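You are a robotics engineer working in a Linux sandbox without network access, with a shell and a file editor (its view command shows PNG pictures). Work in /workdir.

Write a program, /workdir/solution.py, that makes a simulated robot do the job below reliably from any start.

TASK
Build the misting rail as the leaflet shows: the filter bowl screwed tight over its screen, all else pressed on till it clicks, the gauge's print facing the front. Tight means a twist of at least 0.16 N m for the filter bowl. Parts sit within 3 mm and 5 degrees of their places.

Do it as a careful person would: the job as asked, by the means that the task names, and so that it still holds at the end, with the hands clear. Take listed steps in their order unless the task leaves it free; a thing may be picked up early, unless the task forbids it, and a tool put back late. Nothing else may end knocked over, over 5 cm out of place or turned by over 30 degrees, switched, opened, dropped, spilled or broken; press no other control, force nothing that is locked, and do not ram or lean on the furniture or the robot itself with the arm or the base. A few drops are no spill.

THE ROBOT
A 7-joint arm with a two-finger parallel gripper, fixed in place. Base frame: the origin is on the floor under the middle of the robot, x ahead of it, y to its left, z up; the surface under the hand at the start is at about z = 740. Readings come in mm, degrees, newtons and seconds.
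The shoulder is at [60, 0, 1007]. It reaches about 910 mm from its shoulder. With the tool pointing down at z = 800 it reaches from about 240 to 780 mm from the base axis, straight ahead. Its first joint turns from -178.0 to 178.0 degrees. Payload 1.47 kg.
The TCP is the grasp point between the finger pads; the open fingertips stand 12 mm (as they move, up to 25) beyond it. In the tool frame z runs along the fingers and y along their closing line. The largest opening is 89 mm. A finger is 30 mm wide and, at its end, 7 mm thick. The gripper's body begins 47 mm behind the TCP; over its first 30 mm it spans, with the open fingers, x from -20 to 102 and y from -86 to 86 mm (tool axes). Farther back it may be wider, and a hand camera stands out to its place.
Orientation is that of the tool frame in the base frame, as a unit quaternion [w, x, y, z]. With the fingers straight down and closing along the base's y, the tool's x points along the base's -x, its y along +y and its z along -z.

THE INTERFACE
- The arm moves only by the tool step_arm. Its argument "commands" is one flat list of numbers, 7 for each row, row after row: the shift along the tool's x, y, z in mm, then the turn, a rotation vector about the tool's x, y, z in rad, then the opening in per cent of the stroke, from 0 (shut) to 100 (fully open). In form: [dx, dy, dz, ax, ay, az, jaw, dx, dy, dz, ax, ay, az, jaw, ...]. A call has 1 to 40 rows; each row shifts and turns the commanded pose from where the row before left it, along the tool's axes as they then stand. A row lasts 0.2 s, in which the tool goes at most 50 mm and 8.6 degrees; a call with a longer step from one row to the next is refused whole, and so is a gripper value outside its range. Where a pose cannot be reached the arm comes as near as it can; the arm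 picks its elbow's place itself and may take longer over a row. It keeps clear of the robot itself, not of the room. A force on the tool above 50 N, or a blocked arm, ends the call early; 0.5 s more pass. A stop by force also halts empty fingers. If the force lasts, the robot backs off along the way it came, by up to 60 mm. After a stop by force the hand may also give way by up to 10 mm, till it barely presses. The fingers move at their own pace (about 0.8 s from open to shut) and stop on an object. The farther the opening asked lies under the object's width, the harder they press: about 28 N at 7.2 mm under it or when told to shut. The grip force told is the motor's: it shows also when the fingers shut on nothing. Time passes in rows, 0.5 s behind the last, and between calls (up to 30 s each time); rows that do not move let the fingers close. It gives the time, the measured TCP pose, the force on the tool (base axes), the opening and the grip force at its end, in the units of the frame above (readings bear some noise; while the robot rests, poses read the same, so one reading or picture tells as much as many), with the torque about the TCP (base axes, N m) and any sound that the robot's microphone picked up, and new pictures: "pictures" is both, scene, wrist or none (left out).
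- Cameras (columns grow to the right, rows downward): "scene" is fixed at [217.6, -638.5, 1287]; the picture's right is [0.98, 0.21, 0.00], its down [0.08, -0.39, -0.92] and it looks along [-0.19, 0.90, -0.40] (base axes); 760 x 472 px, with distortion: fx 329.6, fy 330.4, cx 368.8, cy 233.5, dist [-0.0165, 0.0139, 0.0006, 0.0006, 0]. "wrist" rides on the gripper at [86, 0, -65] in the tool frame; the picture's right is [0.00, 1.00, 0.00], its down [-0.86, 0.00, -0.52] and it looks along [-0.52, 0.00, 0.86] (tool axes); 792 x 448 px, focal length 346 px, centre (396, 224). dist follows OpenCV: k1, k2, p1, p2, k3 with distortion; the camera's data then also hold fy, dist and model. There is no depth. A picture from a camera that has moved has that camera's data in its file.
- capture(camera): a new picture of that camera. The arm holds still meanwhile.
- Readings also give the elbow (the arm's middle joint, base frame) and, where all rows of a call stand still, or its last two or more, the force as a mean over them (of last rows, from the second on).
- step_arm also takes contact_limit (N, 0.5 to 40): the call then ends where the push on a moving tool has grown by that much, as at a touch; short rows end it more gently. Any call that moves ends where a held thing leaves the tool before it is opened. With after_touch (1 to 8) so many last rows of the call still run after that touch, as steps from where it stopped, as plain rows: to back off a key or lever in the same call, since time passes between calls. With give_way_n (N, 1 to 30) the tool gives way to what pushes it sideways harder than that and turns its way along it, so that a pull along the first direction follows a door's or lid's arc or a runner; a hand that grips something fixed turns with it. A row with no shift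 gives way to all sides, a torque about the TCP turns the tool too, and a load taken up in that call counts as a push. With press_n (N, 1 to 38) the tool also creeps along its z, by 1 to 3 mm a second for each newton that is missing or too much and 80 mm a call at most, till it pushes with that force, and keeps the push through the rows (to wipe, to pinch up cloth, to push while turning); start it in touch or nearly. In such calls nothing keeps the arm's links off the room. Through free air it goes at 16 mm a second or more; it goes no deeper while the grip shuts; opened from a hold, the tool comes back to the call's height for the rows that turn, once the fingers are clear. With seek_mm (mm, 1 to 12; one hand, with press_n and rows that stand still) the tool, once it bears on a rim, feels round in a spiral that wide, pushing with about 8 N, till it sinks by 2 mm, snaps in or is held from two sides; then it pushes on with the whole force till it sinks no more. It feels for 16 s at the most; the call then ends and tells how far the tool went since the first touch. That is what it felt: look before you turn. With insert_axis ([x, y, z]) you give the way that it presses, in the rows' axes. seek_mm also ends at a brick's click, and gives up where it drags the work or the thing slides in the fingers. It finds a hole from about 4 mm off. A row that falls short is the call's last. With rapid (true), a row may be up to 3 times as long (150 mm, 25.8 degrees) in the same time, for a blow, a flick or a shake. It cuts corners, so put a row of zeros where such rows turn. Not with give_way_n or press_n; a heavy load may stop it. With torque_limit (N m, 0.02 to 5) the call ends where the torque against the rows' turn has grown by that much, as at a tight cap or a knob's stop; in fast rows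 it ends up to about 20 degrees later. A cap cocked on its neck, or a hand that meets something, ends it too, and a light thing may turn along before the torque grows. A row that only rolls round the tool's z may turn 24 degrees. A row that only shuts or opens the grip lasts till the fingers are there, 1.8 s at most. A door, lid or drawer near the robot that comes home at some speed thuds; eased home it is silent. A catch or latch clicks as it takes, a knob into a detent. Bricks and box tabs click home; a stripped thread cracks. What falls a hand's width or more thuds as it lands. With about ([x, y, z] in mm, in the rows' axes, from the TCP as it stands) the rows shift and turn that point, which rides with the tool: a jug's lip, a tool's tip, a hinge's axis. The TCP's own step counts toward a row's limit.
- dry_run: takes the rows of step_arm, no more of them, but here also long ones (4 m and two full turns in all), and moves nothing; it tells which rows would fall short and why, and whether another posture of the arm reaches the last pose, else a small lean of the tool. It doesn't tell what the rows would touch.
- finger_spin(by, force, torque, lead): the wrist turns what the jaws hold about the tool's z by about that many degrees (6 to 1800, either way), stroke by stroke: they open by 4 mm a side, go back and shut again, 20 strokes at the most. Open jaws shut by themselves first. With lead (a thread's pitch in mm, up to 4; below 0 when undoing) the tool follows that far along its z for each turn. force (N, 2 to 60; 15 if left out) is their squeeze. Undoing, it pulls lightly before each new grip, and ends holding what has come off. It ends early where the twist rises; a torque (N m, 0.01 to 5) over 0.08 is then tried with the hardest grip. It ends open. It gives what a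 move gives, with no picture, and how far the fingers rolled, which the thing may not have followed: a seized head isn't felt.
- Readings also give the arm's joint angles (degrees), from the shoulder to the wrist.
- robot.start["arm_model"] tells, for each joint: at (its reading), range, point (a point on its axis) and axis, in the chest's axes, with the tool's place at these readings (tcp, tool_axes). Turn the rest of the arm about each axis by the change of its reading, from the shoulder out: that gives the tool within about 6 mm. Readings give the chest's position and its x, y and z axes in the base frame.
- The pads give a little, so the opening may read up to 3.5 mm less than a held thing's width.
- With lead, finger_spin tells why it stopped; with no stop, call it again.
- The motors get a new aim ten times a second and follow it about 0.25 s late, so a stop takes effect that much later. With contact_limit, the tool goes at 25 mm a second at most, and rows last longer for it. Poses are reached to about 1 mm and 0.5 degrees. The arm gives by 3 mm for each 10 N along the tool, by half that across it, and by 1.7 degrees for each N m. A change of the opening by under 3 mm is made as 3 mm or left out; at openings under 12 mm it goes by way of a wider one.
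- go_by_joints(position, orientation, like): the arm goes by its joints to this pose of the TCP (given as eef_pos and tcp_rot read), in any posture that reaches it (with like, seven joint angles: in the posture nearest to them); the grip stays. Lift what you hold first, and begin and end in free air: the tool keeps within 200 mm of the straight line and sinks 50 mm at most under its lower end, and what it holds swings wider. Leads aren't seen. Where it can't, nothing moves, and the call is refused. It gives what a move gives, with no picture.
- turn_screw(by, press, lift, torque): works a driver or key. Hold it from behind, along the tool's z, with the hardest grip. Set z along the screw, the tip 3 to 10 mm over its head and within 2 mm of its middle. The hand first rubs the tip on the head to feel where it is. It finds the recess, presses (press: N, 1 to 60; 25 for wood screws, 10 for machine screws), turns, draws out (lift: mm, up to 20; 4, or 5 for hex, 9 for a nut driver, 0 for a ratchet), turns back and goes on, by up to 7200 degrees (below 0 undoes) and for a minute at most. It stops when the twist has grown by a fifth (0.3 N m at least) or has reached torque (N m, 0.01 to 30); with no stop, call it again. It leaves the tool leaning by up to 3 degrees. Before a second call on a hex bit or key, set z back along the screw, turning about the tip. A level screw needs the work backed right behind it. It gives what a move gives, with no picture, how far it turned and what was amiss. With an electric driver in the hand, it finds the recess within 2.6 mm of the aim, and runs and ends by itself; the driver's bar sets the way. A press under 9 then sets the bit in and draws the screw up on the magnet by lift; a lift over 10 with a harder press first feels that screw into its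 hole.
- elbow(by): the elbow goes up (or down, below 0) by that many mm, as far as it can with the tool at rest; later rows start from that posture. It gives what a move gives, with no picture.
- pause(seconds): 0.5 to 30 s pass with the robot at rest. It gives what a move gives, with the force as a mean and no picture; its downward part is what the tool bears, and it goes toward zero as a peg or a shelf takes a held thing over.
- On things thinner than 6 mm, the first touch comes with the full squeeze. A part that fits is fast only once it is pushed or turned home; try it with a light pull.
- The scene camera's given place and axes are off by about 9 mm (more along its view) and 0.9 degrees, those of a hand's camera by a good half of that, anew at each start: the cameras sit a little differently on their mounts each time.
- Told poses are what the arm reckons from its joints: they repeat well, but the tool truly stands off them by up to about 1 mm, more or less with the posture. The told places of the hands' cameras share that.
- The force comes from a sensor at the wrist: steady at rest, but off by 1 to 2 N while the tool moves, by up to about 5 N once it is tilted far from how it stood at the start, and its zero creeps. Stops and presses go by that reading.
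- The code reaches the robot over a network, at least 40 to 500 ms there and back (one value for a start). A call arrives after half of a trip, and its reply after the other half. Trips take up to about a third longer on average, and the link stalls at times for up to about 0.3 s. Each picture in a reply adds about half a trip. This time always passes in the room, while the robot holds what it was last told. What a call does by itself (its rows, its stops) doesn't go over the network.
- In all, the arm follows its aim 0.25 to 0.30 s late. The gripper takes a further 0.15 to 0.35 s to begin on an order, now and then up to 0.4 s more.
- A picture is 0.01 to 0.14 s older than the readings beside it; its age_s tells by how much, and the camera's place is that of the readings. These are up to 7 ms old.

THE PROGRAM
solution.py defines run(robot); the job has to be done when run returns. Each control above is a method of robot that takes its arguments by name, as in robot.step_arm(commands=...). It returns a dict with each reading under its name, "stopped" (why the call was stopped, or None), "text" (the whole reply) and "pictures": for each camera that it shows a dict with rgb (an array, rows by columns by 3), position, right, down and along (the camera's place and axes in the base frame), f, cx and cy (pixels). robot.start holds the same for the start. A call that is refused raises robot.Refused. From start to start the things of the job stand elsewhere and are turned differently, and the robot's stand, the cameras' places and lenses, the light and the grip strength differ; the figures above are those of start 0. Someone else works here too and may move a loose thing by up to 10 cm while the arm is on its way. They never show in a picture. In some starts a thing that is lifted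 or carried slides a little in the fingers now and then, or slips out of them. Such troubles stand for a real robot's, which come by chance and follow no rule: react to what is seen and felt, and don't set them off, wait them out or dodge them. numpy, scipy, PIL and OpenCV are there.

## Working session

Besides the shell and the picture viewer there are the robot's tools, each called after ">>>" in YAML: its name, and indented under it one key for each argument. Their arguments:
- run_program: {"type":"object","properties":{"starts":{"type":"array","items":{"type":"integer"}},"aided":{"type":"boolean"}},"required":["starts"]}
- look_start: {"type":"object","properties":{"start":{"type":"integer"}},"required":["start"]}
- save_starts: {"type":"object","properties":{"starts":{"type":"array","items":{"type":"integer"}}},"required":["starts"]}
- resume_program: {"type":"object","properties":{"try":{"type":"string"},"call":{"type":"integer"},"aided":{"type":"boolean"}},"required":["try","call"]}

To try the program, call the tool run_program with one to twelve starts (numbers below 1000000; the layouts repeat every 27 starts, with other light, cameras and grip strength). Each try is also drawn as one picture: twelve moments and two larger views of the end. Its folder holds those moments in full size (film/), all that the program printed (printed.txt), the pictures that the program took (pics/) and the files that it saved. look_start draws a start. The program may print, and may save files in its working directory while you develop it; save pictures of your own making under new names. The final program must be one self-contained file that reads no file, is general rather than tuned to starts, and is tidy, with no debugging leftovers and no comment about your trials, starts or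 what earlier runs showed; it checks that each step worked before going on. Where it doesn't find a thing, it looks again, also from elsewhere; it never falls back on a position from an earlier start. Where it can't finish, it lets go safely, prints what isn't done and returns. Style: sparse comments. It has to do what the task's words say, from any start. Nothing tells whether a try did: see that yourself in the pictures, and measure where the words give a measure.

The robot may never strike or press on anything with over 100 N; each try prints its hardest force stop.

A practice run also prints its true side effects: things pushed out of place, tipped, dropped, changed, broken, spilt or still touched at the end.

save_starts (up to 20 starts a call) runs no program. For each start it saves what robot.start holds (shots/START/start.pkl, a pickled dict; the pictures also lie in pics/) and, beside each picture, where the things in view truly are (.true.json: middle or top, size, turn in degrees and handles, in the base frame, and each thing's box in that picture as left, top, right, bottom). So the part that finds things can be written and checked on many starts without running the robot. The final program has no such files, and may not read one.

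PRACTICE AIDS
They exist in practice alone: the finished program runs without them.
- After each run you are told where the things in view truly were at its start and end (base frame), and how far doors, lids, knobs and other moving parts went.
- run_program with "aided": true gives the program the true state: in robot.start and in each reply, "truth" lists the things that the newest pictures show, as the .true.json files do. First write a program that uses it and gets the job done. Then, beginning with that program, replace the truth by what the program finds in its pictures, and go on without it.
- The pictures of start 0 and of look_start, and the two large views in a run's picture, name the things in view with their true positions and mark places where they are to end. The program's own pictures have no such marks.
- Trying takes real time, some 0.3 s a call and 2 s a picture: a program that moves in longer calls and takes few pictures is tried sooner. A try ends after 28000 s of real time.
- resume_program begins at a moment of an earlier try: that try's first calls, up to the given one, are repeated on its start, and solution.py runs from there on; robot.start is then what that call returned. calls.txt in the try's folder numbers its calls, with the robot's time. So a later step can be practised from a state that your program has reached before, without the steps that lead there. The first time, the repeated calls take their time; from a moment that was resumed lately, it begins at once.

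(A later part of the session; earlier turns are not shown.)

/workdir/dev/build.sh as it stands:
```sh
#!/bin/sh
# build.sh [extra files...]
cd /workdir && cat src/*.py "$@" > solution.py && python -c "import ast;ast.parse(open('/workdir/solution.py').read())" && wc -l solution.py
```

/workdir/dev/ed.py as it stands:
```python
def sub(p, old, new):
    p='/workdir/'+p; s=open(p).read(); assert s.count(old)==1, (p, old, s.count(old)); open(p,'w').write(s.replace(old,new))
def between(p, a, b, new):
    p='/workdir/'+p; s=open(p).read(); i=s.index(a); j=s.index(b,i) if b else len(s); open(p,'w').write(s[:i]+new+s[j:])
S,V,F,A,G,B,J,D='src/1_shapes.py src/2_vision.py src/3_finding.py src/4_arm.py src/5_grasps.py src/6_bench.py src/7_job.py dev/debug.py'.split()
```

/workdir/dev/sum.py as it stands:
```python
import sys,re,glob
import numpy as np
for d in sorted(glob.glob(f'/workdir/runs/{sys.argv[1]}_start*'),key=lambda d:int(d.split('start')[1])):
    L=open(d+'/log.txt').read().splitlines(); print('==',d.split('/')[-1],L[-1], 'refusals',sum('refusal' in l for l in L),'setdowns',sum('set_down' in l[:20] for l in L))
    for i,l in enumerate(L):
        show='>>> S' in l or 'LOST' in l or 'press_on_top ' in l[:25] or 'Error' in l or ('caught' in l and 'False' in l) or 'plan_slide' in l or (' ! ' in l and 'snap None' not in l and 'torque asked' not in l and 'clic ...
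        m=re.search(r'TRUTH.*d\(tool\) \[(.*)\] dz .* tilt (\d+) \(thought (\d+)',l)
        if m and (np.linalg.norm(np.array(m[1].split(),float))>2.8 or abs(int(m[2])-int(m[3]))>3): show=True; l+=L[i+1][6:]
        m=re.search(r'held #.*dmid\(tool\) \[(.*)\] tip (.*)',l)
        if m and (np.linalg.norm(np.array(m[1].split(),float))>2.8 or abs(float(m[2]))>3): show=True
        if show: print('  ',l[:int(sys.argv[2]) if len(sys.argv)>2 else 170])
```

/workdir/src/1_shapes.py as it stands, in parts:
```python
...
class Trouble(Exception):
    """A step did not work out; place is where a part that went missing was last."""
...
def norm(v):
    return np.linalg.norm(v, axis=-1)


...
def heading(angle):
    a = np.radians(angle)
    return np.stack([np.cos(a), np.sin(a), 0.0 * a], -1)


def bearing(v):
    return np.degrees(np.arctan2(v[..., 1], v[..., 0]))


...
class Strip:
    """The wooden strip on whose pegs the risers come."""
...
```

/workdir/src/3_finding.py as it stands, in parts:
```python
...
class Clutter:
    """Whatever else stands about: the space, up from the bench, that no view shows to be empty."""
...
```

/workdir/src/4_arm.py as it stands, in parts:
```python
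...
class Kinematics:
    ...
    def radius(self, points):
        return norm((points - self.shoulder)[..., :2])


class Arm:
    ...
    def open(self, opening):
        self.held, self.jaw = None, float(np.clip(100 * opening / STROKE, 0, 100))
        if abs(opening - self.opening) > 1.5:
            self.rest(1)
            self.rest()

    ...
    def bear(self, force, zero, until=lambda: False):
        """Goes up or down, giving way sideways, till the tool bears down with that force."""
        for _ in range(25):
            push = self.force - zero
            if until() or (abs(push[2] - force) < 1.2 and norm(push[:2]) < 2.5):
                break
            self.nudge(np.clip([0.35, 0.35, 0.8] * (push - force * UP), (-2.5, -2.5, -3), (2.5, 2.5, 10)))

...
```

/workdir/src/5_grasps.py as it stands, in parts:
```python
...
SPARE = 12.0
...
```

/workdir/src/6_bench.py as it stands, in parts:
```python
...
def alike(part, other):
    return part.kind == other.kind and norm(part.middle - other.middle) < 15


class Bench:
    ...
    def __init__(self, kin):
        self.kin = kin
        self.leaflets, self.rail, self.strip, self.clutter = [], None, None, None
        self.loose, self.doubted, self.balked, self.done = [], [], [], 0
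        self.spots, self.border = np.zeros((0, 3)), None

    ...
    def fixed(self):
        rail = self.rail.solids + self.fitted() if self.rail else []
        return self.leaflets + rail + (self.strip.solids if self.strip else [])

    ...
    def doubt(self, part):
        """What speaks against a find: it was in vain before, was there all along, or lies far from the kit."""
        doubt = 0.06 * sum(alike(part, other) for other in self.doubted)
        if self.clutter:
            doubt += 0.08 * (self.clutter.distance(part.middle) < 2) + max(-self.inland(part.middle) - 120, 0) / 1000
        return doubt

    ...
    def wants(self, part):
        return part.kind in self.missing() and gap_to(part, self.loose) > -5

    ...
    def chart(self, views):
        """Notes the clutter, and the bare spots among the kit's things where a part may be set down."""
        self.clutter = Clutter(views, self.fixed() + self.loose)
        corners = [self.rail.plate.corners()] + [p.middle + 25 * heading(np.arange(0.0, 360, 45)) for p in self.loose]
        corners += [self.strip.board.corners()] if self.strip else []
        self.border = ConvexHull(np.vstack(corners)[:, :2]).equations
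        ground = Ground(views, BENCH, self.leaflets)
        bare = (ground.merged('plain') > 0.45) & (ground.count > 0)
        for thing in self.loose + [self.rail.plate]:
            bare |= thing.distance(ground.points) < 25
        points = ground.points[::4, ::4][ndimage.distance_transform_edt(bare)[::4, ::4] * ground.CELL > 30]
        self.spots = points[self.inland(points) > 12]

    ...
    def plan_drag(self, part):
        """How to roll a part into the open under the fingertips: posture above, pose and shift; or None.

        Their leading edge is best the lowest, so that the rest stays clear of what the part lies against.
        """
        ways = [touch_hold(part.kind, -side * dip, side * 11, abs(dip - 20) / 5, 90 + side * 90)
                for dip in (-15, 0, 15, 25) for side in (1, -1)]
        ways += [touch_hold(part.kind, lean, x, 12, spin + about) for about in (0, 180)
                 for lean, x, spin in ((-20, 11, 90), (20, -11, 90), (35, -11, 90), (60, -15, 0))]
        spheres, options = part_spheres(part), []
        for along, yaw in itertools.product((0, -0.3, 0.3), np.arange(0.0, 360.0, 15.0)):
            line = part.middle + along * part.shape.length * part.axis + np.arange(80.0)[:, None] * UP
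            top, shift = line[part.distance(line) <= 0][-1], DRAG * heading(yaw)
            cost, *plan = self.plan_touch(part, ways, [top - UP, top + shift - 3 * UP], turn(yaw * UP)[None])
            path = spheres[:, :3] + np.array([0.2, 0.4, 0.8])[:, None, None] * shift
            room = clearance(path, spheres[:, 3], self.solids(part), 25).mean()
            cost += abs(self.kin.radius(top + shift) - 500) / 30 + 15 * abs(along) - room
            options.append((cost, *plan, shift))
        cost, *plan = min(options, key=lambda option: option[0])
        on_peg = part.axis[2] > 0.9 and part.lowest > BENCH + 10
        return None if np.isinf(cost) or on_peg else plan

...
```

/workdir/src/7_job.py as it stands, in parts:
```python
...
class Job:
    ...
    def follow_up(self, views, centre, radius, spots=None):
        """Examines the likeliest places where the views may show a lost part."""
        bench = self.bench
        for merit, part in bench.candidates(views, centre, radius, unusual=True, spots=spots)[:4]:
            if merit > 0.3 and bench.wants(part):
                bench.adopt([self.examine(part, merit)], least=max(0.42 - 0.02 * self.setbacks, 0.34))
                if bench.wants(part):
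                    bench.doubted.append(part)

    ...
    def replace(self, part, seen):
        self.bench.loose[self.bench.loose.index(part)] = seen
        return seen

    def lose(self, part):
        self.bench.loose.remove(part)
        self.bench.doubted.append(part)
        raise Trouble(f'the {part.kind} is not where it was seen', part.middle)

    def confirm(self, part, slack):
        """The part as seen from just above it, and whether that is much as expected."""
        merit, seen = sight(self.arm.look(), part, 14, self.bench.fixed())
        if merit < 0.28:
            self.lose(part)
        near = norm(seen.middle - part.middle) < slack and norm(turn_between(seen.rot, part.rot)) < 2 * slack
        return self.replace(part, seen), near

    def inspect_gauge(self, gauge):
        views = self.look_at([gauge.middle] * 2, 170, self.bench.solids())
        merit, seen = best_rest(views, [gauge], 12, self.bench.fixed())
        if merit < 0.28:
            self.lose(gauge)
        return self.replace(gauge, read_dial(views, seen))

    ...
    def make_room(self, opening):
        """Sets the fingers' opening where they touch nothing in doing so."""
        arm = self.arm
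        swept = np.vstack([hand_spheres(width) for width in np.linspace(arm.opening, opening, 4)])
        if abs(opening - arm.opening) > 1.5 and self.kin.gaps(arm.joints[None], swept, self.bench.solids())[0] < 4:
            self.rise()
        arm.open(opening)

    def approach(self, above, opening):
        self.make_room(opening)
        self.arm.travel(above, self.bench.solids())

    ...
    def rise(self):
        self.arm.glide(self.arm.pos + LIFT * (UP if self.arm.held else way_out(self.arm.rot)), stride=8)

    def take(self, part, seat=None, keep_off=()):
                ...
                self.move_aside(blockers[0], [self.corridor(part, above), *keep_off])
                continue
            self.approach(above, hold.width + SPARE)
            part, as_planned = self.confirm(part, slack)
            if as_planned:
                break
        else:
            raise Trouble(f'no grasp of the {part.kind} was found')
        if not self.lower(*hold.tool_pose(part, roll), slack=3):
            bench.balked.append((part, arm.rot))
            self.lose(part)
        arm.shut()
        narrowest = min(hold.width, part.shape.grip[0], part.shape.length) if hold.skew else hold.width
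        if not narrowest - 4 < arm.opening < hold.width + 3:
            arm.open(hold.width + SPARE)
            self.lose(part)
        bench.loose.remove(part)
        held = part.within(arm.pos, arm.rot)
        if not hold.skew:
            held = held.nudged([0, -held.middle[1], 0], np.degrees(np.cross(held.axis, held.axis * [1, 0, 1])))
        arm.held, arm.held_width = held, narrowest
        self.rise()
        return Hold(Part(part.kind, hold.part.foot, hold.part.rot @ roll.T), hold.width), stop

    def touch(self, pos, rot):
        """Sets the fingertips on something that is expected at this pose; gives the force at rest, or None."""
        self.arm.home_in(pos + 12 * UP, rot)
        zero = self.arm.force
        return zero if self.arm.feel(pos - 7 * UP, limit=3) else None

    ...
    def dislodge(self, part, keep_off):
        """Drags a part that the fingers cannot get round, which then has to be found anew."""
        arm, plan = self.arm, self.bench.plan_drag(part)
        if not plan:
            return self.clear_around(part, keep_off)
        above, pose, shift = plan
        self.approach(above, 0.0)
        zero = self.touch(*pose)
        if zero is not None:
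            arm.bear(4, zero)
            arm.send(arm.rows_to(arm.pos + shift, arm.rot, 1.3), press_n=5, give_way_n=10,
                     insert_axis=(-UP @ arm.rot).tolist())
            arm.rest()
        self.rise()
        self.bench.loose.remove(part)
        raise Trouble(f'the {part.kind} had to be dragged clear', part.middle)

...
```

```bash
cd /workdir && cat > /tmp/e.py <<'E'
exec(open('/workdir/dev/ed.py').read())
sub(B,"self.loose, self.doubted, self.balked, self.done = [], [], [], 0","self.loose, self.doubted, self.balked, self.dragged, self.done = [], [], [], [], 0")
sub(B,"""            cost += abs(self.kin.radius(top + shift) - 500) / 30 + 15 * abs(along) - room
""","""            tried = sum(alike(part, other) and norm(shift - earlier) < 15 for other, earlier in self.dragged)
            cost += abs(self.kin.radius(top + shift) - 500) / 30 - room
            cost += 15 * (abs(along) + abs(heading(yaw) @ part.axis) + tried)
""")
sub(J,"""        self.approach(above, 0.0)
        zero = self.touch(*pose)
        if zero is not None:
            arm.bear(4, zero)
""","""        self.bench.dragged.append((part, shift))
        self.approach(above, 0.0)
        zero = self.touch(*pose)
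        if zero is not None:
            arm.bear(4, zero)
""")
sub(J,"""        self.rise()
        self.bench.loose.remove(part)
        raise Trouble(f'the {part.kind} had to be dragged clear', part.middle)
""","""        self.rise()
        self.lose(part, 'had to be dragged clear')
""")
sub(J,"""    def lose(self, part):
        self.bench.loose.remove(part)
        self.bench.doubted.append(part)
        raise Trouble(f'the {part.kind} is not where it was seen', part.middle)
""","""    def lose(self, part, why):
        self.bench.loose.remove(part)
        raise Trouble(f'the {part.kind} {why}', part.middle)

    def miss(self, part):
        self.bench.doubted.append(part)
        self.lose(part, 'is not where it was seen')
""")
sub(J,"""        if merit < 0.28:
            self.lose(part)""","""        if merit < 0.28:
            self.miss(part)""")
sub(J,"self.lose(gauge)","self.miss(gauge)")
sub(J,"""slack=3):
            bench.balked.append((part, arm.rot))
            self.lose(part)""","""slack=3.5):
            bench.balked.append((part, arm.rot))
            self.lose(part, 'does not let the fingers round it')""")
sub(J,"""            arm.open(hold.width + SPARE)
            self.lose(part)""","""            arm.open(hold.width + SPARE)
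            self.miss(part)""")
sub(J,"if merit > 0.3 and bench.wants(part):","if merit > 0.24 and bench.wants(part):")
sub(B,"""        doubt = 0.06 * sum(alike(part, other) for other in self.doubted)
""","""        doubt = 0.06 * sum(alike(part, other) for other in self.doubted)
        doubt += 0.02 * sum(alike(part, other) for other, _ in self.balked + self.dragged)
""")
sub(B,"""        self.clutter = Clutter(views, self.fixed() + self.loose)
""","""        feet = np.array([part.foot[:2] for part in self.loose if 'riser' in part.kind])
        if len(feet) == len(self.strip.pegs if self.strip else ()) > 0:
            self.strip = Strip(feet.mean(0), bearing(np.linalg.svd(feet - feet.mean(0))[2][0]))
        self.clutter = Clutter(views, self.fixed() + self.loose)
""")
E
python /tmp/e.py; python - <<'E'
import re
s=open('/workdir/src/6_bench.py').read()
s=s.replace("if len(feet) == len(self.strip.pegs if self.strip else ()) > 0:","if self.strip and len(feet) == len(self.strip.pegs):")
open('/workdir/src/6_bench.py','w').write(s)
E
sed -n 1,30p src/3_finding.py >/dev/null; sed -n 28,85p src/3_finding.py; sed -n 14,30p src/5_grasps.py; dev/build.sh dev/debug.py
```

```text
        total = np.zeros(self.count.size, np.float32)
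        for view, cells, pixels in self.lookups:
            total[cells] += view.sample(name, pixels)
        return total.reshape(self.count.shape) / np.maximum(self.count, 1)

    def blobs(self, level, size, least, most):
        """The middles of the strongest blobs of about that size."""
        spread = size / self.CELL / 3
        response = cv2.GaussianBlur(level, (0, 0), spread) - cv2.GaussianBlur(level, (0, 0), 2.5 * spread)
        peaks = (response == ndimage.maximum_filter(response, 5)) & (response > least)
        return self.points[peaks][np.argsort(-response[peaks])[:most]]


def silhouette(view, blocks):
    mask = np.zeros(view.size[::-1], np.uint8)
    pos, rot = view.pose()
    for block in blocks:
        corners = block.corners()
        points = np.vstack([np.linspace(a, b, 6) for a, b in itertools.combinations(corners, 2)])
        points = points[(points - pos) @ rot[:, 2] > 30]
        if len(points) > 2:
            cv2.fillConvexPoly(mask, cv2.convexHull(np.int32(view.project(points))), 1)
    return mask


def agreement(views, leaflet):
    """How well the views agree on what is printed on the leaflet's face (0 to 1)."""
    across, up = np.meshgrid(np.arange(-200.0, 200.0, 4.0), np.arange(10.0, 290.0, 4.0))
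    points = leaflet.origin + np.stack([across, 0 * up, up], -1) @ leaflet.rot.T
    prints = []
    for view in views:
        grey = view.sample('smooth', view.project(points)).mean(2)
        detail = np.tanh((cv2.GaussianBlur(grey, (0, 0), 1.5) - cv2.GaussianBlur(grey, (0, 0), 5)) / 4)
        prints.append((detail * view.shows(points)).ravel())
    prints, pairs = np.array(prints), np.triu_indices(len(views), 1)
    product, power = prints @ prints.T, (prints * prints) @ (prints != 0).T
    return product[pairs].sum() / (np.sqrt(power * power.T)[pairs].sum() + 1e-6)


def find_leaflets(views):
    """The standing leaflets, from printed features that two views share."""
    sift, features, points = cv2.SIFT_create(contrastThreshold=0.02), [], [np.zeros((0, 3))]
    for view in views:
        keys, codes = sift.detectAndCompute(np.uint8(np.clip(view.map('smooth').mean(2), 0, 255)), None)
        if len(keys) > 2:
            features.append((view.pose()[0], unit(view.rays(np.array([k.pt for k in keys]))), codes))
    for (a, rays_a, codes_a), (b, rays_b, codes_b) in itertools.combinations(features, 2):
        if not 60 < norm(a - b) < 330:
            continue
        pairs = np.array([(m.queryIdx, m.trainIdx) for m, n in cv2.BFMatcher().knnMatch(codes_a, codes_b, k=2)
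                          if m.distance < 0.75 * n.distance], int).reshape(-1, 2)
        ray_a, ray_b = rays_a[pairs[:, 0]], rays_b[pairs[:, 1]]
        across = np.cross(ray_a, ray_b)
        square = (across * across).sum(1) + 1e-9
        on_a = a + ray_a * ((np.cross(b - a, ray_b) * across).sum(1) / square)[:, None]
        on_b = b + ray_b * ((np.cross(b - a, ray_a) * across).sum(1) / square)[:, None]
        points.append((on_a + on_b)[(norm(on_a - on_b) < 8) & (square > 0.02)] / 2)
    points = np.vstack(points)
        self.lean = np.degrees(np.arctan2(part.axis[0], -part.axis[2]))

    def tool_pose(self, part, roll=np.eye(3)):
        rot = part.rot @ roll @ self.part.rot.T
        return part.foot - rot @ self.part.foot, rot


@functools.cache
def holds(kind):
    """For each lean the firmest hold, and shallower ones that keep the fingers off the bench."""
    shape = SHAPES[kind]
    width, low, high = shape.grip
    tip, found = fingertip(width), []
    corners = np.array([[-15, 0, tip], [15, 0, tip]])
    spots = np.array([(x, 0, tip - depth) for x in range(-14, 15) for depth in range(-14, 28)])
    for lean in range(-180, 180, 15):
        rot = turn([0.0, 180.0 - lean, 0.0])
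2261 solution.py
```

>>> run_program:
  starts: [200,201,202,203,204,205]

```text
start 200: the program ran to its end; ended at 995 s after 578 calls; force stops 0; side effects: none; picture: runs/044_start200/film.png
truly, at the start (base frame, mm): mist manifold middle [704.0, 225.0, 768.0], turned -90.0 degrees; filter screen middle [555.0, 351.0, 757.0], turned -143.0 degrees; filter bowl middle [746.0, 513.0, 759.0], turned 144.0 degrees; valve wheel middle [476.0, 528.0, 753.0], turned 25.0 degrees; pressure gauge middle [509.0, 416.0, 755.0], turned -135.0 degrees; long riser middle [517.0, 253.0, 808.0], turned -80.0 degrees; blue nozzle middle [440.0, -33.0, 750.0], turned -139.0 degrees; short riser middle [541.0, 123.0, 788.0], turned -80.0 degrees; orange nozzle middle [640.0, -39.0, 750.0], turned -104.0 degrees; short riser middle [533.0, 167.0, 788.0], turned -80.0 degrees; orange nozzle middle [455.0, 158.0, 750.0], turned 106.0 degrees; long riser middle [525.0, 210.0, 808.0], turned -80.0 degrees; blue nozzle middle [598.0, 198.0, 750.0], turned -95.0 degrees; peg strip middle [529.0, 188.0, 753.0], turned -80.0 degrees; blue seedling pot middle [528.0, 660.0, 787.0], turned 9.0 degrees
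truly, at the end (base frame, mm): mist manifold middle [675.0, 205.0, 768.0], turned -90.0 degrees; filter screen middle [673.0, 337.0, 801.0], turned -152.0 degrees; filter bowl middle [673.0, 337.0, 804.0], turned 44.0 degrees; valve wheel middle [674.0, 282.0, 789.0], turned -24.0 degrees; pressure gauge middle [674.0, 227.0, 791.0], turned -90.0 degrees; long riser middle [675.0, 177.0, 830.0], turned -88.0 degrees; blue nozzle middle [676.0, 51.0, 885.0], turned 61.0 degrees; short riser middle [675.0, 135.0, 810.0], turned -79.0 degrees; orange nozzle middle [675.0, 135.0, 845.0], turned -161.0 degrees; short riser middle [676.0, 93.0, 810.0], turned -98.0 degrees; orange nozzle middle [676.0, 93.0, 845.0], turned -74.0 degrees; long riser middle [676.0, 51.0, 830.0], turned -98.0 degrees; blue nozzle middle [675.0, 177.0, 885.0], turned 110.0 degrees
Setback: the blue nozzle left the fingers.
The misting rail is built.

start 201: the program ran to its end; ended at 986 s after 580 calls; force stops 0; side effects: none; picture: runs/044_start201/film.png
truly, at the start (base frame, mm): mist manifold middle [671.0, 325.0, 768.0], turned -83.0 degrees; filter screen middle [414.0, 510.0, 757.0], turned 158.0 degrees; filter bowl middle [594.0, 602.0, 759.0], turned 20.0 degrees; valve wheel middle [553.0, 444.0, 753.0], turned -168.0 degrees; pressure gauge middle [490.0, 515.0, 755.0], turned -161.0 degrees; long riser middle [428.0, 368.0, 808.0], turned -102.0 degrees; blue nozzle middle [490.0, 232.0, 750.0], turned 91.0 degrees; short riser middle [401.0, 239.0, 788.0], turned -102.0 degrees; orange nozzle middle [542.0, 249.0, 750.0], turned 32.0 degrees; short riser middle [410.0, 282.0, 788.0], turned -102.0 degrees; orange nozzle middle [582.0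, -9.0, 750.0], turned 94.0 degrees; long riser middle [419.0, 325.0, 808.0], turned -102.0 degrees; blue nozzle middle [501.0, 4.0, 750.0], turned -105.0 degrees; peg strip middle [414.0, 303.0, 753.0], turned -102.0 degrees
truly, at the end (base frame, mm): mist manifold middle [641.0, 282.0, 768.0], turned -83.0 degrees; filter screen middle [624.0, 412.0, 801.0], turned 139.0 degrees; filter bowl middle [624.0, 413.0, 804.0], turned -160.0 degrees; valve wheel middle [631.0, 358.0, 789.0], turned 159.0 degrees; pressure gauge middle [638.0, 304.0, 791.0], turned -83.0 degrees; long riser middle [644.0, 254.0, 830.0], turned -125.0 degrees; blue nozzle middle [644.0, 254.0, 885.0], turned -160.0 degrees; short riser middle [649.0, 213.0, 810.0], turned -115.0 degrees; orange nozzle middle [654.0, 171.0, 845.0], turned -119.0 degrees; short riser middle [654.0, 171.0, 810.0], turned -73.0 degrees; orange nozzle middle [649.0, 213.0, 845.0], turned -163.0 degrees; long riser middle [660.0, 129.0, 830.0], turned -135.0 degrees; blue nozzle middle [660.0, 129.0, 885.0], turned -173.0 degrees
The misting rail is built.

start 202: the program ran to its end; ended at 1394 s after 713 calls; force stops 0; side effects: none; picture: runs/044_start202/film.png
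truly, at the start (base frame, mm): mist manifold middle [728.0, 108.0, 768.0], turned -86.0 degrees; filter screen middle [625.0, 455.0, 757.0], turned -82.0 degrees; filter bowl middle [682.0, 614.0, 767.0], turned -89.0 degrees; valve wheel middle [672.0, 474.0, 753.0], turned 165.0 degrees; pressure gauge middle [522.0, 548.0, 755.0], turned 20.0 degrees; long riser middle [616.0, 339.0, 808.0], turned -127.0 degrees; blue nozzle middle [570.0, 83.0, 750.0], turned -112.0 degrees; short riser middle [537.0, 234.0, 788.0], turned -127.0 degrees; orange nozzle middle [530.0, 155.0, 750.0], turned 109.0 degrees; short riser middle [564.0, 269.0, 788.0], turned -127.0 degrees; orange nozzle middle [521.0, 66.0, 750.0], turned 92.0 degrees; long riser middle [590.0, 304.0, 808.0], turned -127.0 degrees; blue nozzle middle [606.0, 24.0, 750.0], turned 3.0 degrees; peg strip middle [577.0, 287.0, 753.0], turned -127.0 degrees
truly, at the end (base frame, mm): mist manifold middle [728.0, 108.0, 768.0], turned -86.0 degrees; filter screen middle [717.0, 240.0, 801.0], turned -97.0 degrees; filter bowl middle [718.0, 240.0, 804.0], turned -6.0 degrees; valve wheel middle [722.0, 185.0, 789.0], turned -172.0 degrees; pressure gauge middle [601.0, 93.0, 755.0], turned 43.0 degrees; long riser middle [638.0, 83.0, 793.0], turned -147.0 degrees; blue nozzle middle [556.0, 86.0, 750.0], turned 159.0 degrees; short riser middle [537.0, 234.0, 788.0], turned -127.0 degrees; orange nozzle middle [530.0, 155.0, 750.0], turned 109.0 degrees; short riser middle [540.0, 481.0, 773.0], turned -93.0 degrees; orange nozzle middle [521.0, 66.0, 750.0], turned 92.0 degrees; long riser middle [529.0, 395.0, 793.0], turned -117.0 degrees
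Setback: the filter screen is not where it was seen.
Setback: the pressure gauge left the fingers.
Setback: no grip was found in which to fit the part.
Setback: no grip was found in which to fit the part.
Setback: no grip was found in which to fit the part.
Setback: the pressure gauge left the fingers.
Setback: there is no way to take the pressure gauge.
Setback: there is no way to take the pressure gauge.
Setback: there is no way to take the pressure gauge.
Setback: there is no way to take the pressure gauge.
Setback: there is no way to take the pressure gauge.
Not fitted: pressure gauge, short riser, short riser, long riser, long riser, orange nozzle, orange nozzle, blue nozzle, blue nozzle

start 203: the program ran to its end; ended at 1194 s after 590 calls; force stops 0; side effects: none; picture: runs/044_start203/film.png
truly, at the start (base frame, mm): mist manifold middle [704.0, 158.0, 768.0], turned -94.0 degrees; filter screen middle [623.0, 333.0, 757.0], turned -24.0 degrees; filter bowl middle [644.0, 419.0, 759.0], turned 78.0 degrees; valve wheel middle [582.0, 151.0, 753.0], turned 158.0 degrees; pressure gauge middle [521.0, 266.0, 755.0], turned -22.0 degrees; long riser middle [513.0, 176.0, 808.0], turned -89.0 degrees; blue nozzle middle [591.0, 17.0, 750.0], turned 103.0 degrees; short riser middle [515.0, 44.0, 788.0], turned -89.0 degrees; orange nozzle middle [508.0, -156.0, 750.0], turned 128.0 degrees; short riser middle [515.0, 88.0, 788.0], turned -89.0 degrees; orange nozzle middle [497.0, -105.0, 750.0], turned -85.0 degrees; long riser middle [514.0, 132.0, 808.0], turned -89.0 degrees; blue nozzle middle [440.0, 33.0, 750.0], turned -168.0 degrees; peg strip middle [514.0, 110.0, 753.0], turned -89.0 degrees
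truly, at the end (base frame, mm): mist manifold middle [686.0, 154.0, 768.0], turned -93.0 degrees; filter screen middle [694.0, 285.0, 801.0], turned -28.0 degrees; filter bowl middle [694.0, 285.0, 804.0], turned -41.0 degrees; valve wheel middle [691.0, 230.0, 789.0], turned 84.0 degrees; pressure gauge middle [688.0, 176.0, 791.0], turned -94.0 degrees; long riser middle [685.0, 126.0, 830.0], turned -103.0 degrees; blue nozzle middle [677.0, 0.0, 885.0], turned -92.0 degrees; short riser middle [682.0, 84.0, 810.0], turned -84.0 degrees; orange nozzle middle [682.0, 84.0, 845.0], turned -174.0 degrees; short riser middle [679.0, 42.0, 810.0], turned -111.0 degrees; orange nozzle middle [679.0, 42.0, 845.0], turned -93.0 degrees; long riser middle [677.0, 0.0, 830.0], turned -103.0 degrees; blue nozzle middle [685.0, 126.0, 885.0], turned 139.0 degrees
The misting rail is built.

start 204: the program ran to its end; ended at 903 s after 507 calls; force stops 0; side effects: none; picture: runs/044_start204/film.png
truly, at the start (base frame, mm): mist manifold middle [666.0, 78.0, 768.0], turned 97.0 degrees; filter screen middle [662.0, 475.0, 757.0], turned 73.0 degrees; filter bowl middle [601.0, 431.0, 767.0], turned -84.0 degrees; valve wheel middle [698.0, 354.0, 753.0], turned -119.0 degrees; pressure gauge middle [613.0, 355.0, 755.0], turned 42.0 degrees; long riser middle [465.0, 215.0, 808.0], turned -92.0 degrees; blue nozzle middle [523.0, 269.0, 750.0], turned 27.0 degrees; short riser middle [460.0, 83.0, 788.0], turned -92.0 degrees; orange nozzle middle [485.0, -53.0, 750.0], turned 172.0 degrees; short riser middle [462.0, 127.0, 788.0], turned -92.0 degrees; orange nozzle middle [417.0, -8.0, 750.0], turned -77.0 degrees; long riser middle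 [463.0, 171.0, 808.0], turned -92.0 degrees; blue nozzle middle [576.0, 196.0, 750.0], turned 99.0 degrees; peg strip middle [462.0, 149.0, 753.0], turned -92.0 degrees; blue seedling pot middle [478.0, 660.0, 787.0], turned 9.0 degrees
truly, at the end (base frame, mm): mist manifold middle [664.0, 78.0, 768.0], turned 96.0 degrees; filter screen middle [679.0, -53.0, 801.0], turned 29.0 degrees; filter bowl middle [679.0, -53.0, 804.0], turned -123.0 degrees; valve wheel middle [673.0, 2.0, 789.0], turned 128.0 degrees; pressure gauge middle [667.0, 57.0, 791.0], turned 97.0 degrees; long riser middle [661.0, 106.0, 830.0], turned -114.0 degrees; blue nozzle middle [661.0, 106.0, 885.0], turned -173.0 degrees; short riser middle [657.0, 148.0, 810.0], turned -83.0 degrees; orange nozzle middle [657.0, 148.0, 845.0], turned 175.0 degrees; short riser middle [652.0, 190.0, 810.0], turned -97.0 degrees; orange nozzle middle [652.0, 190.0, 845.0], turned 172.0 degrees; long riser middle [647.0, 231.0, 830.0], turned -91.0 degrees; blue nozzle middle [648.0, 231.0, 885.0], turned 129.0 degrees
Setback: the valve wheel is not where it was seen.
The misting rail is built.

start 205: the program ran to its end; ended at 873 s after 463 calls; force stops 0; side effects: none; picture: runs/044_start205/film.png
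truly, at the start (base frame, mm): mist manifold middle [608.0, 194.0, 768.0], turned -102.0 degrees; filter screen middle [405.0, 380.0, 757.0], turned -87.0 degrees; filter bowl middle [601.0, 456.0, 767.0], turned -117.0 degrees; valve wheel middle [446.0, 208.0, 753.0], turned 57.0 degrees; pressure gauge middle [466.0, 352.0, 755.0], turned 126.0 degrees; long riser middle [411.0, 119.0, 808.0], turned -96.0 degrees; blue nozzle middle [595.0, -78.0, 750.0], turned 67.0 degrees; short riser middle [397.0, -12.0, 788.0], turned -96.0 degrees; orange nozzle middle [470.0, -11.0, 750.0], turned 114.0 degrees; short riser middle [402.0, 31.0, 788.0], turned -96.0 degrees; orange nozzle middle [471.0, -127.0, 750.0], turned -31.0 degrees; long riser middle [407.0, 75.0, 808.0], turned -96.0 degrees; blue nozzle middle [453.0, -75.0, 750.0], turned 162.0 degrees; peg strip middle [404.0, 53.0, 753.0], turned -96.0 degrees
truly, at the end (base frame, mm): mist manifold middle [608.0, 194.0, 768.0], turned -102.0 degrees; filter screen middle [635.0, 322.0, 801.0], turned -107.0 degrees; filter bowl middle [635.0, 323.0, 804.0], turned -120.0 degrees; valve wheel middle [624.0, 269.0, 789.0], turned 15.0 degrees; pressure gauge middle [612.0, 216.0, 791.0], turned -102.0 degrees; long riser middle [602.0, 167.0, 830.0], turned -98.0 degrees; blue nozzle middle [602.0, 167.0, 885.0], turned 93.0 degrees; short riser middle [593.0, 126.0, 810.0], turned -77.0 degrees; orange nozzle middle [584.0, 85.0, 845.0], turned -101.0 degrees; short riser middle [584.0, 85.0, 810.0], turned -108.0 degrees; orange nozzle middle [593.0, 126.0, 845.0], turned -154.0 degrees; long riser middle [575.0, 44.0, 830.0], turned -108.0 degrees; blue nozzle middle [575.0, 44.0, 885.0], turned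 -103.0 degrees
Setback: the blue nozzle is not where it was seen.
The misting rail is built.
```

```bash
cd /workdir && python dev/sum.py 044 150 | grep -v ">>> S" | head -50; grep -n "gauge" runs/044_start202/log.txt | head -1; awk '/valve wheel/ && /LANDED/ {f=1} f' runs/044_start202/log.txt | grep -v "bear\|feel\|refusal" | cut -c1-210 | head -70
```

```text
== 044_start200 [995] END done 12 cpu 62 refusals 1 setdowns 3
   [85] plan_slide (696.00) -> ([-30. -30.   0.] () .)  
   [799]    ! None stopped in row 7: the held thing left the tool; the commanded pose is now the measured one
   [799]   LOST blue nozzle from [475.4 -37.1 816.4] at [511.8 -31.  825.1] ['travel', 'swing', '_g', 'glide', 'send', '_c', 'call'] .0, 18.5, -0.1, 82.3
== 044_start201 [986] END done 12 cpu 46 refusals 3 setdowns 3
   [79] plan_slide (696.00) -> ([-25. -60.   0.] () .)  
== 044_start202 [1394] END done 3 cpu 216 refusals 0 setdowns 22
   [217]   held #42 n2 m0.87 dmid(tool) [2.9 0.1 0. ] tip 1.5
   [493]    ! thud the held thing left the tool; the commanded pose is now the measured one
   [493]   LOST pressure gauge from [517.3 547.3 819.4] at [518.7 548.3 979.8] ['run', 'build', 'next_step', 'fit', 'carry', 'travel', 'swing'] .6 | gras
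   [1111]    ! None stopped in row 9: the held thing left the tool; the commanded pose is now the measured one
   [1111]   LOST pressure gauge from [612.1 161.2 774.3] at [611.7 161.5 819.2] ['take', 'rise', '_g', 'glide', 'send', '_c', 'call'] .1, 1.8, 48.0, 105.
== 044_start203 [1194] END done 12 cpu 47 refusals 1 setdowns 2
   [102] plan_slide (696.00) -> ([-20.  -5.   0.] () .)  
   [1030]   held #52 n1 m0.78 dmid(tool) [-2.8  0.4  3.3] tip -13.1
   [1034]   held #53 n2 m0.78 dmid(tool) [-2.8  0.3  3.3] tip -13.2
   [1059] caught  -> False z 881.3 
   [1079] caught  -> False z 880.8 
   [1096] caught  -> False z 880.0 
   [1119] caught  -> False z 881.1 
   [1139] caught  -> False z 881.1 
   [1156] caught  -> False z 880.8 
== 044_start204 [903] END done 12 cpu 54 refusals 2 setdowns 0
== 044_start205 [873] END done 12 cpu 45 refusals 1 setdowns 0
54:[472] plan (pressure gauge@[520.3 548.2 740. ] pressure gauge@[725.6 130.2 776. ] ()) -> (hold(15,w40,c0.8) . . None)  
[458]   LANDED valve wheel lean 15 err x -0.1 y 0.1 z 0.3
[472]   dial 20.0 (was 0.0)
[472] plan (pressure gauge@[520.3 548.2 740. ] pressure gauge@[725.6 130.2 776. ] ()) -> (hold(15,w40,c0.8) . . None)  
[478] sight  -> (0.81 pressure gauge@[520.3 547.8 740. ]) #54 
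[489]   shut 40.0
[493]    ! thud the held thing left the tool; the commanded pose is now the measured one
[493]   LOST pressure gauge from [517.3 547.3 819.4] at [518.7 548.3 979.8] ['run', 'build', 'next_step', 'fit', 'carry', 'travel', 'swing'] .6 | grasp_force: 2.1 | joint angles: [53.6, 40.9, -2.0, 61.0, -7.5, 
>>> Setback: the pressure gauge left the fingers.
[527] examine (pressure gauge@[526.9 559.2 760. ]/[0.81, 0.59, 0.0] 0.66) -> (0.65 pressure gauge@[526.8 559.4 760. ]/[0.81, 0.59, 0.0]) #60 3s
[527] adopt  -> None [] 
[527] plan (pressure gauge@[526.8 559.4 760. ]/[0.81, 0.59, 0.0] pressure gauge@[725.6 130.2 776. ] ()) -> (hold(105,w40,c0.8) . . pressure gauge@[612. 183. 760.]/[-0.0, -1.0, 0.0])  
[537] sight  -> (0.64 pressure gauge@[526.7 559.5 760. ]/[0.81, 0.59, 0.0]) #61 
[548]   shut 39.6
[556]   held #62 n1 m0.75 dmid(tool) [0.3 1.  0.3] tip -0.0
[569] set_down  -> None pressure gauge@[611.7 183.2 760. ]/[-0.0, -1.0, 0.0] 
[569] plan (pressure gauge@[611.7 183.2 760. ]/[-0.0, -1.0, 0.0] pressure gauge@[725.6 130.2 776. ] ()) -> (hold(90,w40,c0.8) . . pressure gauge@[612. 183. 760.]/[-0.0, -1.0, 0.0])  
[573] sight  -> (0.65 pressure gauge@[606.8 182.9 760. ]/[0.0, -1.0, 0.0]) #63 
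[582]   shut 39.2
[587]   held #64 n1 m0.74 dmid(tool) [-0.2  1.  -0.2] tip 0.0
[599] set_down  -> None pressure gauge@[612. 183. 760.]/[-0.0, -1.0, 0.0] 
[599] plan (pressure gauge@[612. 183. 760.]/[-0.0, -1.0, 0.0] pressure gauge@[725.6 130.2 776. ] ()) -> (hold(90,w40,c0.8) . . pressure gauge@[612. 183. 760.]/[-0.0, -1.0, 0.0])  
[603] sight  -> (0.71 pressure gauge@[612.6 183.6 760. ]/[-0.01, -1.0, 0.0]) #65 
[613]   shut 39.2
[618]   held #66 n1 m0.71 dmid(tool) [-0.1  1.1 -0.1] tip -0.0
[628] set_down  -> None pressure gauge@[612.4 183.3 760. ]/[-0.0, -1.0, 0.0] 
[628] plan (pressure gauge@[612.4 183.3 760. ]/[-0.0, -1.0, 0.0] pressure gauge@[725.6 130.2 776. ] ()) -> (hold(90,w40,c0.8) . . pressure gauge@[612. 183. 760.]/[-0.0, -1.0, 0.0])  
[631] sight  -> (0.68 pressure gauge@[612.4 183.  760. ]/[0.0, -1.0, 0.0]) #67 
[642]   shut 39.2
[646]   held #68 n1 m0.79 dmid(tool) [-0.1  0.8 -0.1] tip 0.0
[659] set_down  -> None pressure gauge@[612.7 183.1 760. ]/[-0.0, -1.0, 0.0] 
[659] plan (pressure gauge@[612.7 183.1 760. ]/[-0.0, -1.0, 0.0] pressure gauge@[725.6 130.2 776. ] ()) -> (hold(90,w40,c0.8) . . pressure gauge@[612. 183. 760.]/[-0.0, -1.0, 0.0])  
[662] sight  -> (0.71 pressure gauge@[612.  182.6 760. ]/[-0.0, -1.0, 0.0]) #69 
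[673]   shut 39.2
[677]   held #70 n1 m0.70 dmid(tool) [-0.3  0.9 -0.3] tip -0.0
[687] set_down  -> None pressure gauge@[611.6 182.6 760. ]/[-0.0, -1.0, 0.0] 
[687] plan (pressure gauge@[611.6 182.6 760. ]/[-0.0, -1.0, 0.0] pressure gauge@[725.6 130.2 776. ] ()) -> (hold(90,w40,c0.8) . . pressure gauge@[612. 183. 760.]/[-0.0, -1.0, 0.0])  
[690] sight  -> (0.68 pressure gauge@[611.8 182.8 760. ]/[-0.0, -1.0, 0.0]) #71 
[701]   shut 39.2
[706]   held #72 n1 m0.74 dmid(tool) [-0.   0.6 -0. ] tip 0.0
[718] set_down  -> None pressure gauge@[612.8 183.5 760. ]/[-0.0, -1.0, 0.0] 
>>> Setback: no grip was found in which to fit the part.
[724] plan (pressure gauge@[612.8 183.5 760. ]/[-0.0, -1.0, 0.0] pressure gauge@[725.6 130.2 776. ] ()) -> (hold(90,w40,c0.8) . . pressure gauge@[612. 183. 760.]/[-0.0, -1.0, 0.0])  
[727] sight  -> (0.68 pressure gauge@[612.7 183.6 760. ]/[-0.01, -1.0, 0.0]) #73 
[738]   shut 39.2
[742]   held #74 n1 m0.70 dmid(tool) [-0.1  0.7 -0.2] tip 0.0
[752] set_down  -> None pressure gauge@[612.4 182.9 760. ]/[-0.0, -1.0, 0.0] 
[752] plan (pressure gauge@[612.4 182.9 760. ]/[-0.0, -1.0, 0.0] pressure gauge@[725.6 130.2 776. ] ()) -> (hold(90,w40,c0.8) . . pressure gauge@[612. 183. 760.]/[-0.0, -1.0, 0.0])  
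[756] sight  -> (0.71 pressure gauge@[612.  182.8 760. ]/[0.01, -1.0, 0.0]) #75 
[766]   shut 39.2
[771]   held #76 n1 m0.70 dmid(tool) [0.2 0.8 0.2] tip 0.0
[784] set_down  -> None pressure gauge@[611.4 183.3 760. ]/[-0.0, -1.0, 0.0] 
[784] plan (pressure gauge@[611.4 183.3 760. ]/[-0.0, -1.0, 0.0] pressure gauge@[725.6 130.2 776. ] ()) -> (hold(90,w40,c0.8) . . pressure gauge@[612. 183. 760.]/[-0.0, -1.0, 0.0])  
[787] sight  -> (0.73 pressure gauge@[612.  183.3 760. ]/[-0.0, -1.0, 0.0]) #77 
[798]   shut 39.2
[802]   held #78 n1 m0.74 dmid(tool) [-0.2  0.8 -0.2] tip 0.0
[815] set_down  -> None pressure gauge@[612.2 182.4 760. ]/[-0.0, -1.0, 0.0] 
[815] plan (pressure gauge@[612.2 182.4 760. ]/[-0.0, -1.0, 0.0] pressure gauge@[725.6 130.2 776. ] ()) -> (hold(90,w40,c0.8) . . pressure gauge@[612. 183. 760.]/[-0.0, -1.0, 0.0])  
[818] sight  -> (0.68 pressure gauge@[612.6 182.8 760. ]/[0.0, -1.0, 0.0]) #79 
[828]   shut 39.2
[832]   held #80 n1 m0.69 dmid(tool) [-0.2  0.8 -0.2] tip 0.0
[842] set_down  -> None pressure gauge@[612.3 183.1 760. ]/[-0.0, -1.0, 0.0] 
[842] plan (pressure gauge@[612.3 183.1 760. ]/[-0.0, -1.0, 0.0] pressure gauge@[725.6 130.2 776. ] ()) -> (hold(90,w40,c0.8) . . pressure gauge@[612. 183. 760.]/[-0.0, -1.0, 0.0])  
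[846] sight  -> (0.68 pressure gauge@[612.2 183.5 760. ]/[0.01, -1.0, 0.0]) #81 
[856]   shut 39.2
[861]   held #82 n1 m0.72 dmid(tool) [-0.   0.9 -0. ] tip -0.0
[873] set_down  -> None pressure gauge@[611.2 183.4 760. ]/[-0.0, -1.0, 0.0] 
[873] plan (pressure gauge@[611.2 183.4 760. ]/[-0.0, -1.0, 0.0] pressure gauge@[725.6 130.2 776. ] ()) -> (hold(90,w40,c0.8) . . pressure gauge@[612. 183. 760.]/[-0.0, -1.0, 0.0])  
[877] sight  -> (0.67 pressure gauge@[611.8 183.1 760. ]/[0.01, -1.0, 0.0]) #83 
[888]   shut 39.2
[892]   held #84 n1 m0.70 dmid(tool) [0.1 0.9 0.1] tip 0.0
```

```bash
cd /workdir && awk -F'[][]' '$2>1095 || /^>>>/' runs/044_start202/log.txt | grep -v "bear\|refusal" | cut -c1-210 | tail -52; grep -n "caught" -B8 -A3 runs/044_start203/log.txt | cut -c1-150 | sed -n 1,70p
```

```text
>>> Setback: no grip was found in which to fit the part.
>>> Setback: no grip was found in which to fit the part.
[1098] sight  -> (0.70 pressure gauge@[612.6 182.4 760. ]/[-0.01, -1.0, 0.0]) #97 
[1109]   shut 39.2
[1111]    ! None stopped in row 9: the held thing left the tool; the commanded pose is now the measured one
[1111]   LOST pressure gauge from [612.1 161.2 774.3] at [611.7 161.5 819.2] ['take', 'rise', '_g', 'glide', 'send', '_c', 'call'] .1, 1.8, 48.0, 105.4] | elbow: [241.0, 58.0, 1236.1] | joints allow a turn abou
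>>> Setback: the pressure gauge left the fingers.
[1150] examine (pressure gauge@[374.1 105.6 760. ]/[0.39, -0.92, 0.0] 0.27) -> (0.21 pressure gauge@[386.3  80.6 760. ]/[-0.8, -0.6, 0.0]) #103 
[1150] adopt  -> None ['pressure gauge'] 
[1192] examine (pressure gauge@[680.2 241.5 748.3]/[0.81, 0.01, 0.59] 0.40) -> (0.34 pressure gauge@[680.9 243.5 748.3]/[0.81, 0.04, 0.59]) #106 
[1192] adopt  -> None [] 
[1192] plan (pressure gauge@[680.9 243.5 748.3]/[0.81, 0.04, 0.59] pressure gauge@[725.6 130.2 776. ] ()) -> None  6s
[1192] plan_drag (pressure gauge@[680.9 243.5 748.3]/[0.81, 0.04, 0.59]) -> None  4s
[1192] plan (long riser@[588.5 304.6 755. ] None (.)) -> (hold(0,w16,c1.9) . . long riser@[528. 396. 740.])  
[1214] sight  -> (0.74 long riser@[589.  304.1 755. ]) #107 
[1224]   shut 15.6
[1230]   held #108 n1 m0.69 dmid(tool) [-0.2  0.3 -0.1] tip -0.0
[1238]   feel True left [-0.1 -0.2  8.7] F [-0.3  0.6  1.1]
[1243] set_down  -> None long riser@[528.2 395.7 740. ] 
[1243] plan (pressure gauge@[680.9 243.5 748.3]/[0.81, 0.04, 0.59] pressure gauge@[725.6 130.2 776. ] ()) -> None  6s
[1243] plan_drag (pressure gauge@[680.9 243.5 748.3]/[0.81, 0.04, 0.59]) -> None  4s
[1243] plan (long riser@[613.9 339.4 755. ] None (.)) -> (hold(0,w16,c1.9) . . long riser@[636.  84. 740.])  
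[1256] sight  -> (0.77 long riser@[615.5 339.4 755. ]) #109 
[1267]   shut 15.6
[1272]   held #110 n1 m0.63 dmid(tool) [0.2 0.1 0.1] tip -0.0
[1280]   feel True left [ 0.  -0.5  8.4] F [-0.3  0.6  0.6]
[1284] set_down  -> None long riser@[636.3  83.5 740. ] 
[1284] plan (pressure gauge@[680.9 243.5 748.3]/[0.81, 0.04, 0.59] pressure gauge@[725.6 130.2 776. ] ()) -> None  6s
[1284] plan_drag (pressure gauge@[680.9 243.5 748.3]/[0.81, 0.04, 0.59]) -> None  4s
[1284] plan (short riser@[561.3 268.8 755. ] None (.)) -> (hold(0,w16,c1.9) . . short riser@[540. 480. 740.])  
[1298] sight  -> (0.61 short riser@[562.7 269.  755. ]) #111 
[1308]   shut 15.6
[1314]   held #112 n1 m0.57 dmid(tool) [0.4 0.5 0.4] tip 0.0
[1322]   feel True left [ 0.6  0.3 10.5] F [-0.3  0.1  0.9]
[1327] set_down  -> None short riser@[540.4 479.9 740. ] 
[1327] plan (pressure gauge@[680.9 243.5 748.3]/[0.81, 0.04, 0.59] pressure gauge@[725.6 130.2 776. ] ()) -> None  6s
[1327] plan_drag (pressure gauge@[680.9 243.5 748.3]/[0.81, 0.04, 0.59]) -> None  3s
>>> Setback: there is no way to take the pressure gauge.
[1342] plan (pressure gauge@[680.9 243.5 748.3]/[0.81, 0.04, 0.59] pressure gauge@[725.6 130.2 776. ] ()) -> None  6s
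[1342] plan_drag (pressure gauge@[680.9 243.5 748.3]/[0.81, 0.04, 0.59]) -> None  4s
>>> Setback: there is no way to take the pressure gauge.
[1356] plan (pressure gauge@[680.9 243.5 748.3]/[0.81, 0.04, 0.59] pressure gauge@[725.6 130.2 776. ] ()) -> None  6s
[1356] plan_drag (pressure gauge@[680.9 243.5 748.3]/[0.81, 0.04, 0.59]) -> None  4s
>>> Setback: there is no way to take the pressure gauge.
[1371] plan (pressure gauge@[680.9 243.5 748.3]/[0.81, 0.04, 0.59] pressure gauge@[725.6 130.2 776. ] ()) -> None  6s
[1371] plan_drag (pressure gauge@[680.9 243.5 748.3]/[0.81, 0.04, 0.59]) -> None  4s
>>> Setback: there is no way to take the pressure gauge.
[1382] plan (pressure gauge@[680.9 243.5 748.3]/[0.81, 0.04, 0.59] pressure gauge@[725.6 130.2 776. ] ()) -> None  6s
[1382] plan_drag (pressure gauge@[680.9 243.5 748.3]/[0.81, 0.04, 0.59]) -> None  4s
>>> Setback: there is no way to take the pressure gauge.
>>> Not fitted: pressure gauge, short riser, short riser, long riser, long riser, orange nozzle, orange nozzle, blue nozzle, blue nozzle
[1394] END done 3 cpu 216
119-[778] sight  -> (0.70 orange nozzle@[ 516.3 -166.3  750. ]/[-0.62, 0.79, 0.0]) #44 
120-[791]   shut 19.9
121-[794]   refusal go_by_joints it found no way there; nothing moved [ -13.4    9.5   -4.6  137.7  -21.9   21.9 -126.4] [ 27.8   9.  -19.6 152.5   1.
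122-[814]   held #45 n1 m0.47 dmid(tool) [-0.5 -0.  -0.4] tip -0.0
123-[814] sight_support  -> ([-1.3 -0.1  0. ] .)  
124-[821]   feel True left [ 0.2 -0.1 13.6] F [ 0.7 -0.3  1.1]
125-[823]   bear 5: moved [ 0.2 -0.2 -1. ] F [-0.5 -0.4  3.9] 2s
126-[824]   bear 0: moved [0.  0.3 1. ] F [ 0.4 -0.1  0.6] 2s
127:[834] caught  -> True z 839.0 
128-[834]   press from depth allowance 12.0
129-[843]    ! snap None
130-[843]   bear 30: moved [-0.4 -0.2 -9.4] F [-0.4  0.1 12.8] 9s
--
133-[852] plan (orange nozzle@[495.1 -91.7 750. ]/[0.11, -0.99, 0.0] orange nozzle@[679.8  41.5 831. ] ()) -> (hold(75,w20,c1.1) . . None)  
134-[859] sight  -> (0.76 orange nozzle@[495.5 -92.4 750. ]/[0.09, -1.0, 0.0]) #46 
135-[872]   shut 19.9
136-[885]   held #47 n1 m0.38 dmid(tool) [-1.2  0.5 -1.1] tip -0.0
137-[885] sight_support  -> ([-0.2 -0.9  0. ] .)  
138-[894]   feel True left [-0.1 -0.2 14.5] F [-0.   0.   0.9]
139-[896]   bear 5: moved [-0.1 -0.1 -2.2] F [-0.9  0.   4.4] 2s
140-[897]   bear 0: moved [-0.1  0.2  2.1] F [0.  0.5 0.4] 2s
141:[905] caught  -> True z 839.7 
142-[905]   press from depth allowance 12.7
143-[913]    ! snap None
144-[913]   bear 30: moved [-0.1 -0.2 -8.9] F [0.7 0.4 9.7] 8s
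--
148-[933] sight  -> (0.76 blue nozzle@[452.9  35.2 750. ]/[-0.98, -0.2, 0.0]) #48 
149-[946]   shut 19.6
150-[954]   held #49 n1 m0.58 dmid(tool) [-0.5 -0.6 -0.5] tip -0.0
151-[958]   held #50 n1 m0.56 dmid(tool) [0.  0.2 0. ] tip -0.0
152-[958] sight_support  -> ([-1.  1.  0.] .)  
153-[968]   feel True left [-0.2 -0.4 13.8] F [1.  0.2 1.2]
154-[969]   bear 5: moved [ 0.7 -0.1 -1.4] F [-0.4  0.1  4. ] 2s
155-[971]   bear 0: moved [-0.2  0.   1.2] F [ 0.3 -0.   0.5] 2s
156:[978] caught  -> True z 879.3 
157-[978]   press from depth allowance 12.3
158-[988]    ! snap None
159-[988]   bear 30: moved [ 0.  -0.5 -9.5] F [-0.4  0.7 13.8] 9s
--
164-[1020]   shut 19.9
165-[1030]   held #52 n1 m0.78 dmid(tool) [-2.8  0.4  3.3] tip -13.1
166-[1034]   held #53 n2 m0.78 dmid(tool) [-2.8  0.3  3.3] tip -13.2
167-[1040]   held #54 n1 m0.75 dmid(tool) [0.  0.1 0. ] tip -0.0
168-[1040] sight_support  -> ([ 0.1 -0.8  0. ] .)  
169-[1050]   feel True left [ 1.2 -0.5 15.9] F [0.4 0.1 0.2]
170-[1051]   bear 5: moved [0.2 0.2 0. ] F [-0.6 -0.   4.5] 2s
171-[1053]   bear 0: moved [-1.6 -0.1  0. ] F [0.4 0.3 0.9] 2s
172:[1059] caught  -> False z 881.3 
173-[1062]   feel False left [-0.3  0.4 -0.5] F [ 0.3 -0.3  0. ]
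174-[1070]   feel True left [ 0.5 -0.1 16.3] F [ 0.4 -0.3  0.3]
175-[1072]   bear 5: moved [ 0.3  0.  -0.2] F [-1.3 -0.5  4.3] 2s
176-[1073]   bear 0: moved [-1.1  0.6  0. ] F [ 0.3 -0.4  0.4] 2s
177:[1079] caught  -> False z 880.8 
178-[1082]   feel False left [0.  0.1 0.4] F [ 0.1  0.  -0.2]
179-[1087]   feel True left [ 0.  -0.4 15. ] F [ 0.4 -0.1  0.2]
180-[1088]   bear 5: moved [ 0.2  0.1 -0.1] F [-1.1 -0.3  4.1] 2s
181-[1090]   bear 0: moved [-0.5 -0.4  0.1] F [0.4 0.3 0.3] 2s
182:[1096] caught  -> False z 880.0 
183-[1099]   feel False left [-0.4  0.1 -0. ] F [ 0.3  0.  -0. ]
184-[1108]   feel True left [ 0.4  0.1 15. ] F [0.2 0.2 0.3]
185-[1111]   bear 5: moved [ 0.1  0.  -0.1] F [-1.4  0.3  6. ] 3s
186-[1112]   bear 0: moved [-0.9  0.4  1.1] F [-0.2  0.1  0.1] 2s
187:[1119] caught  -> False z 881.1 
188-[1121]   feel False left [ 0.   0.  -0.5] F [-0.  -0.2 -0.1]
189-[1130]   feel True left [ 0.6 -0.2 14.8] F [0.5 0.1 0.5]
190-[1131]   bear 5: moved [ 0.2  0.  -0.1] F [-1.3 -0.1  4.7] 2s
191-[1133]   bear 0: moved [-0.9  0.1  0.8] F [ 0.3 -0.2  0.6] 2s
192:[1139] caught  -> False z 881.1 
193-[1142]   feel False left [-0.3  0.3 -0.3] F [ 0.3 -0.2  0. ]
194-[1147]   feel True left [ 0.3  0.  15.7] F [0.6 0.1 0.3]
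```

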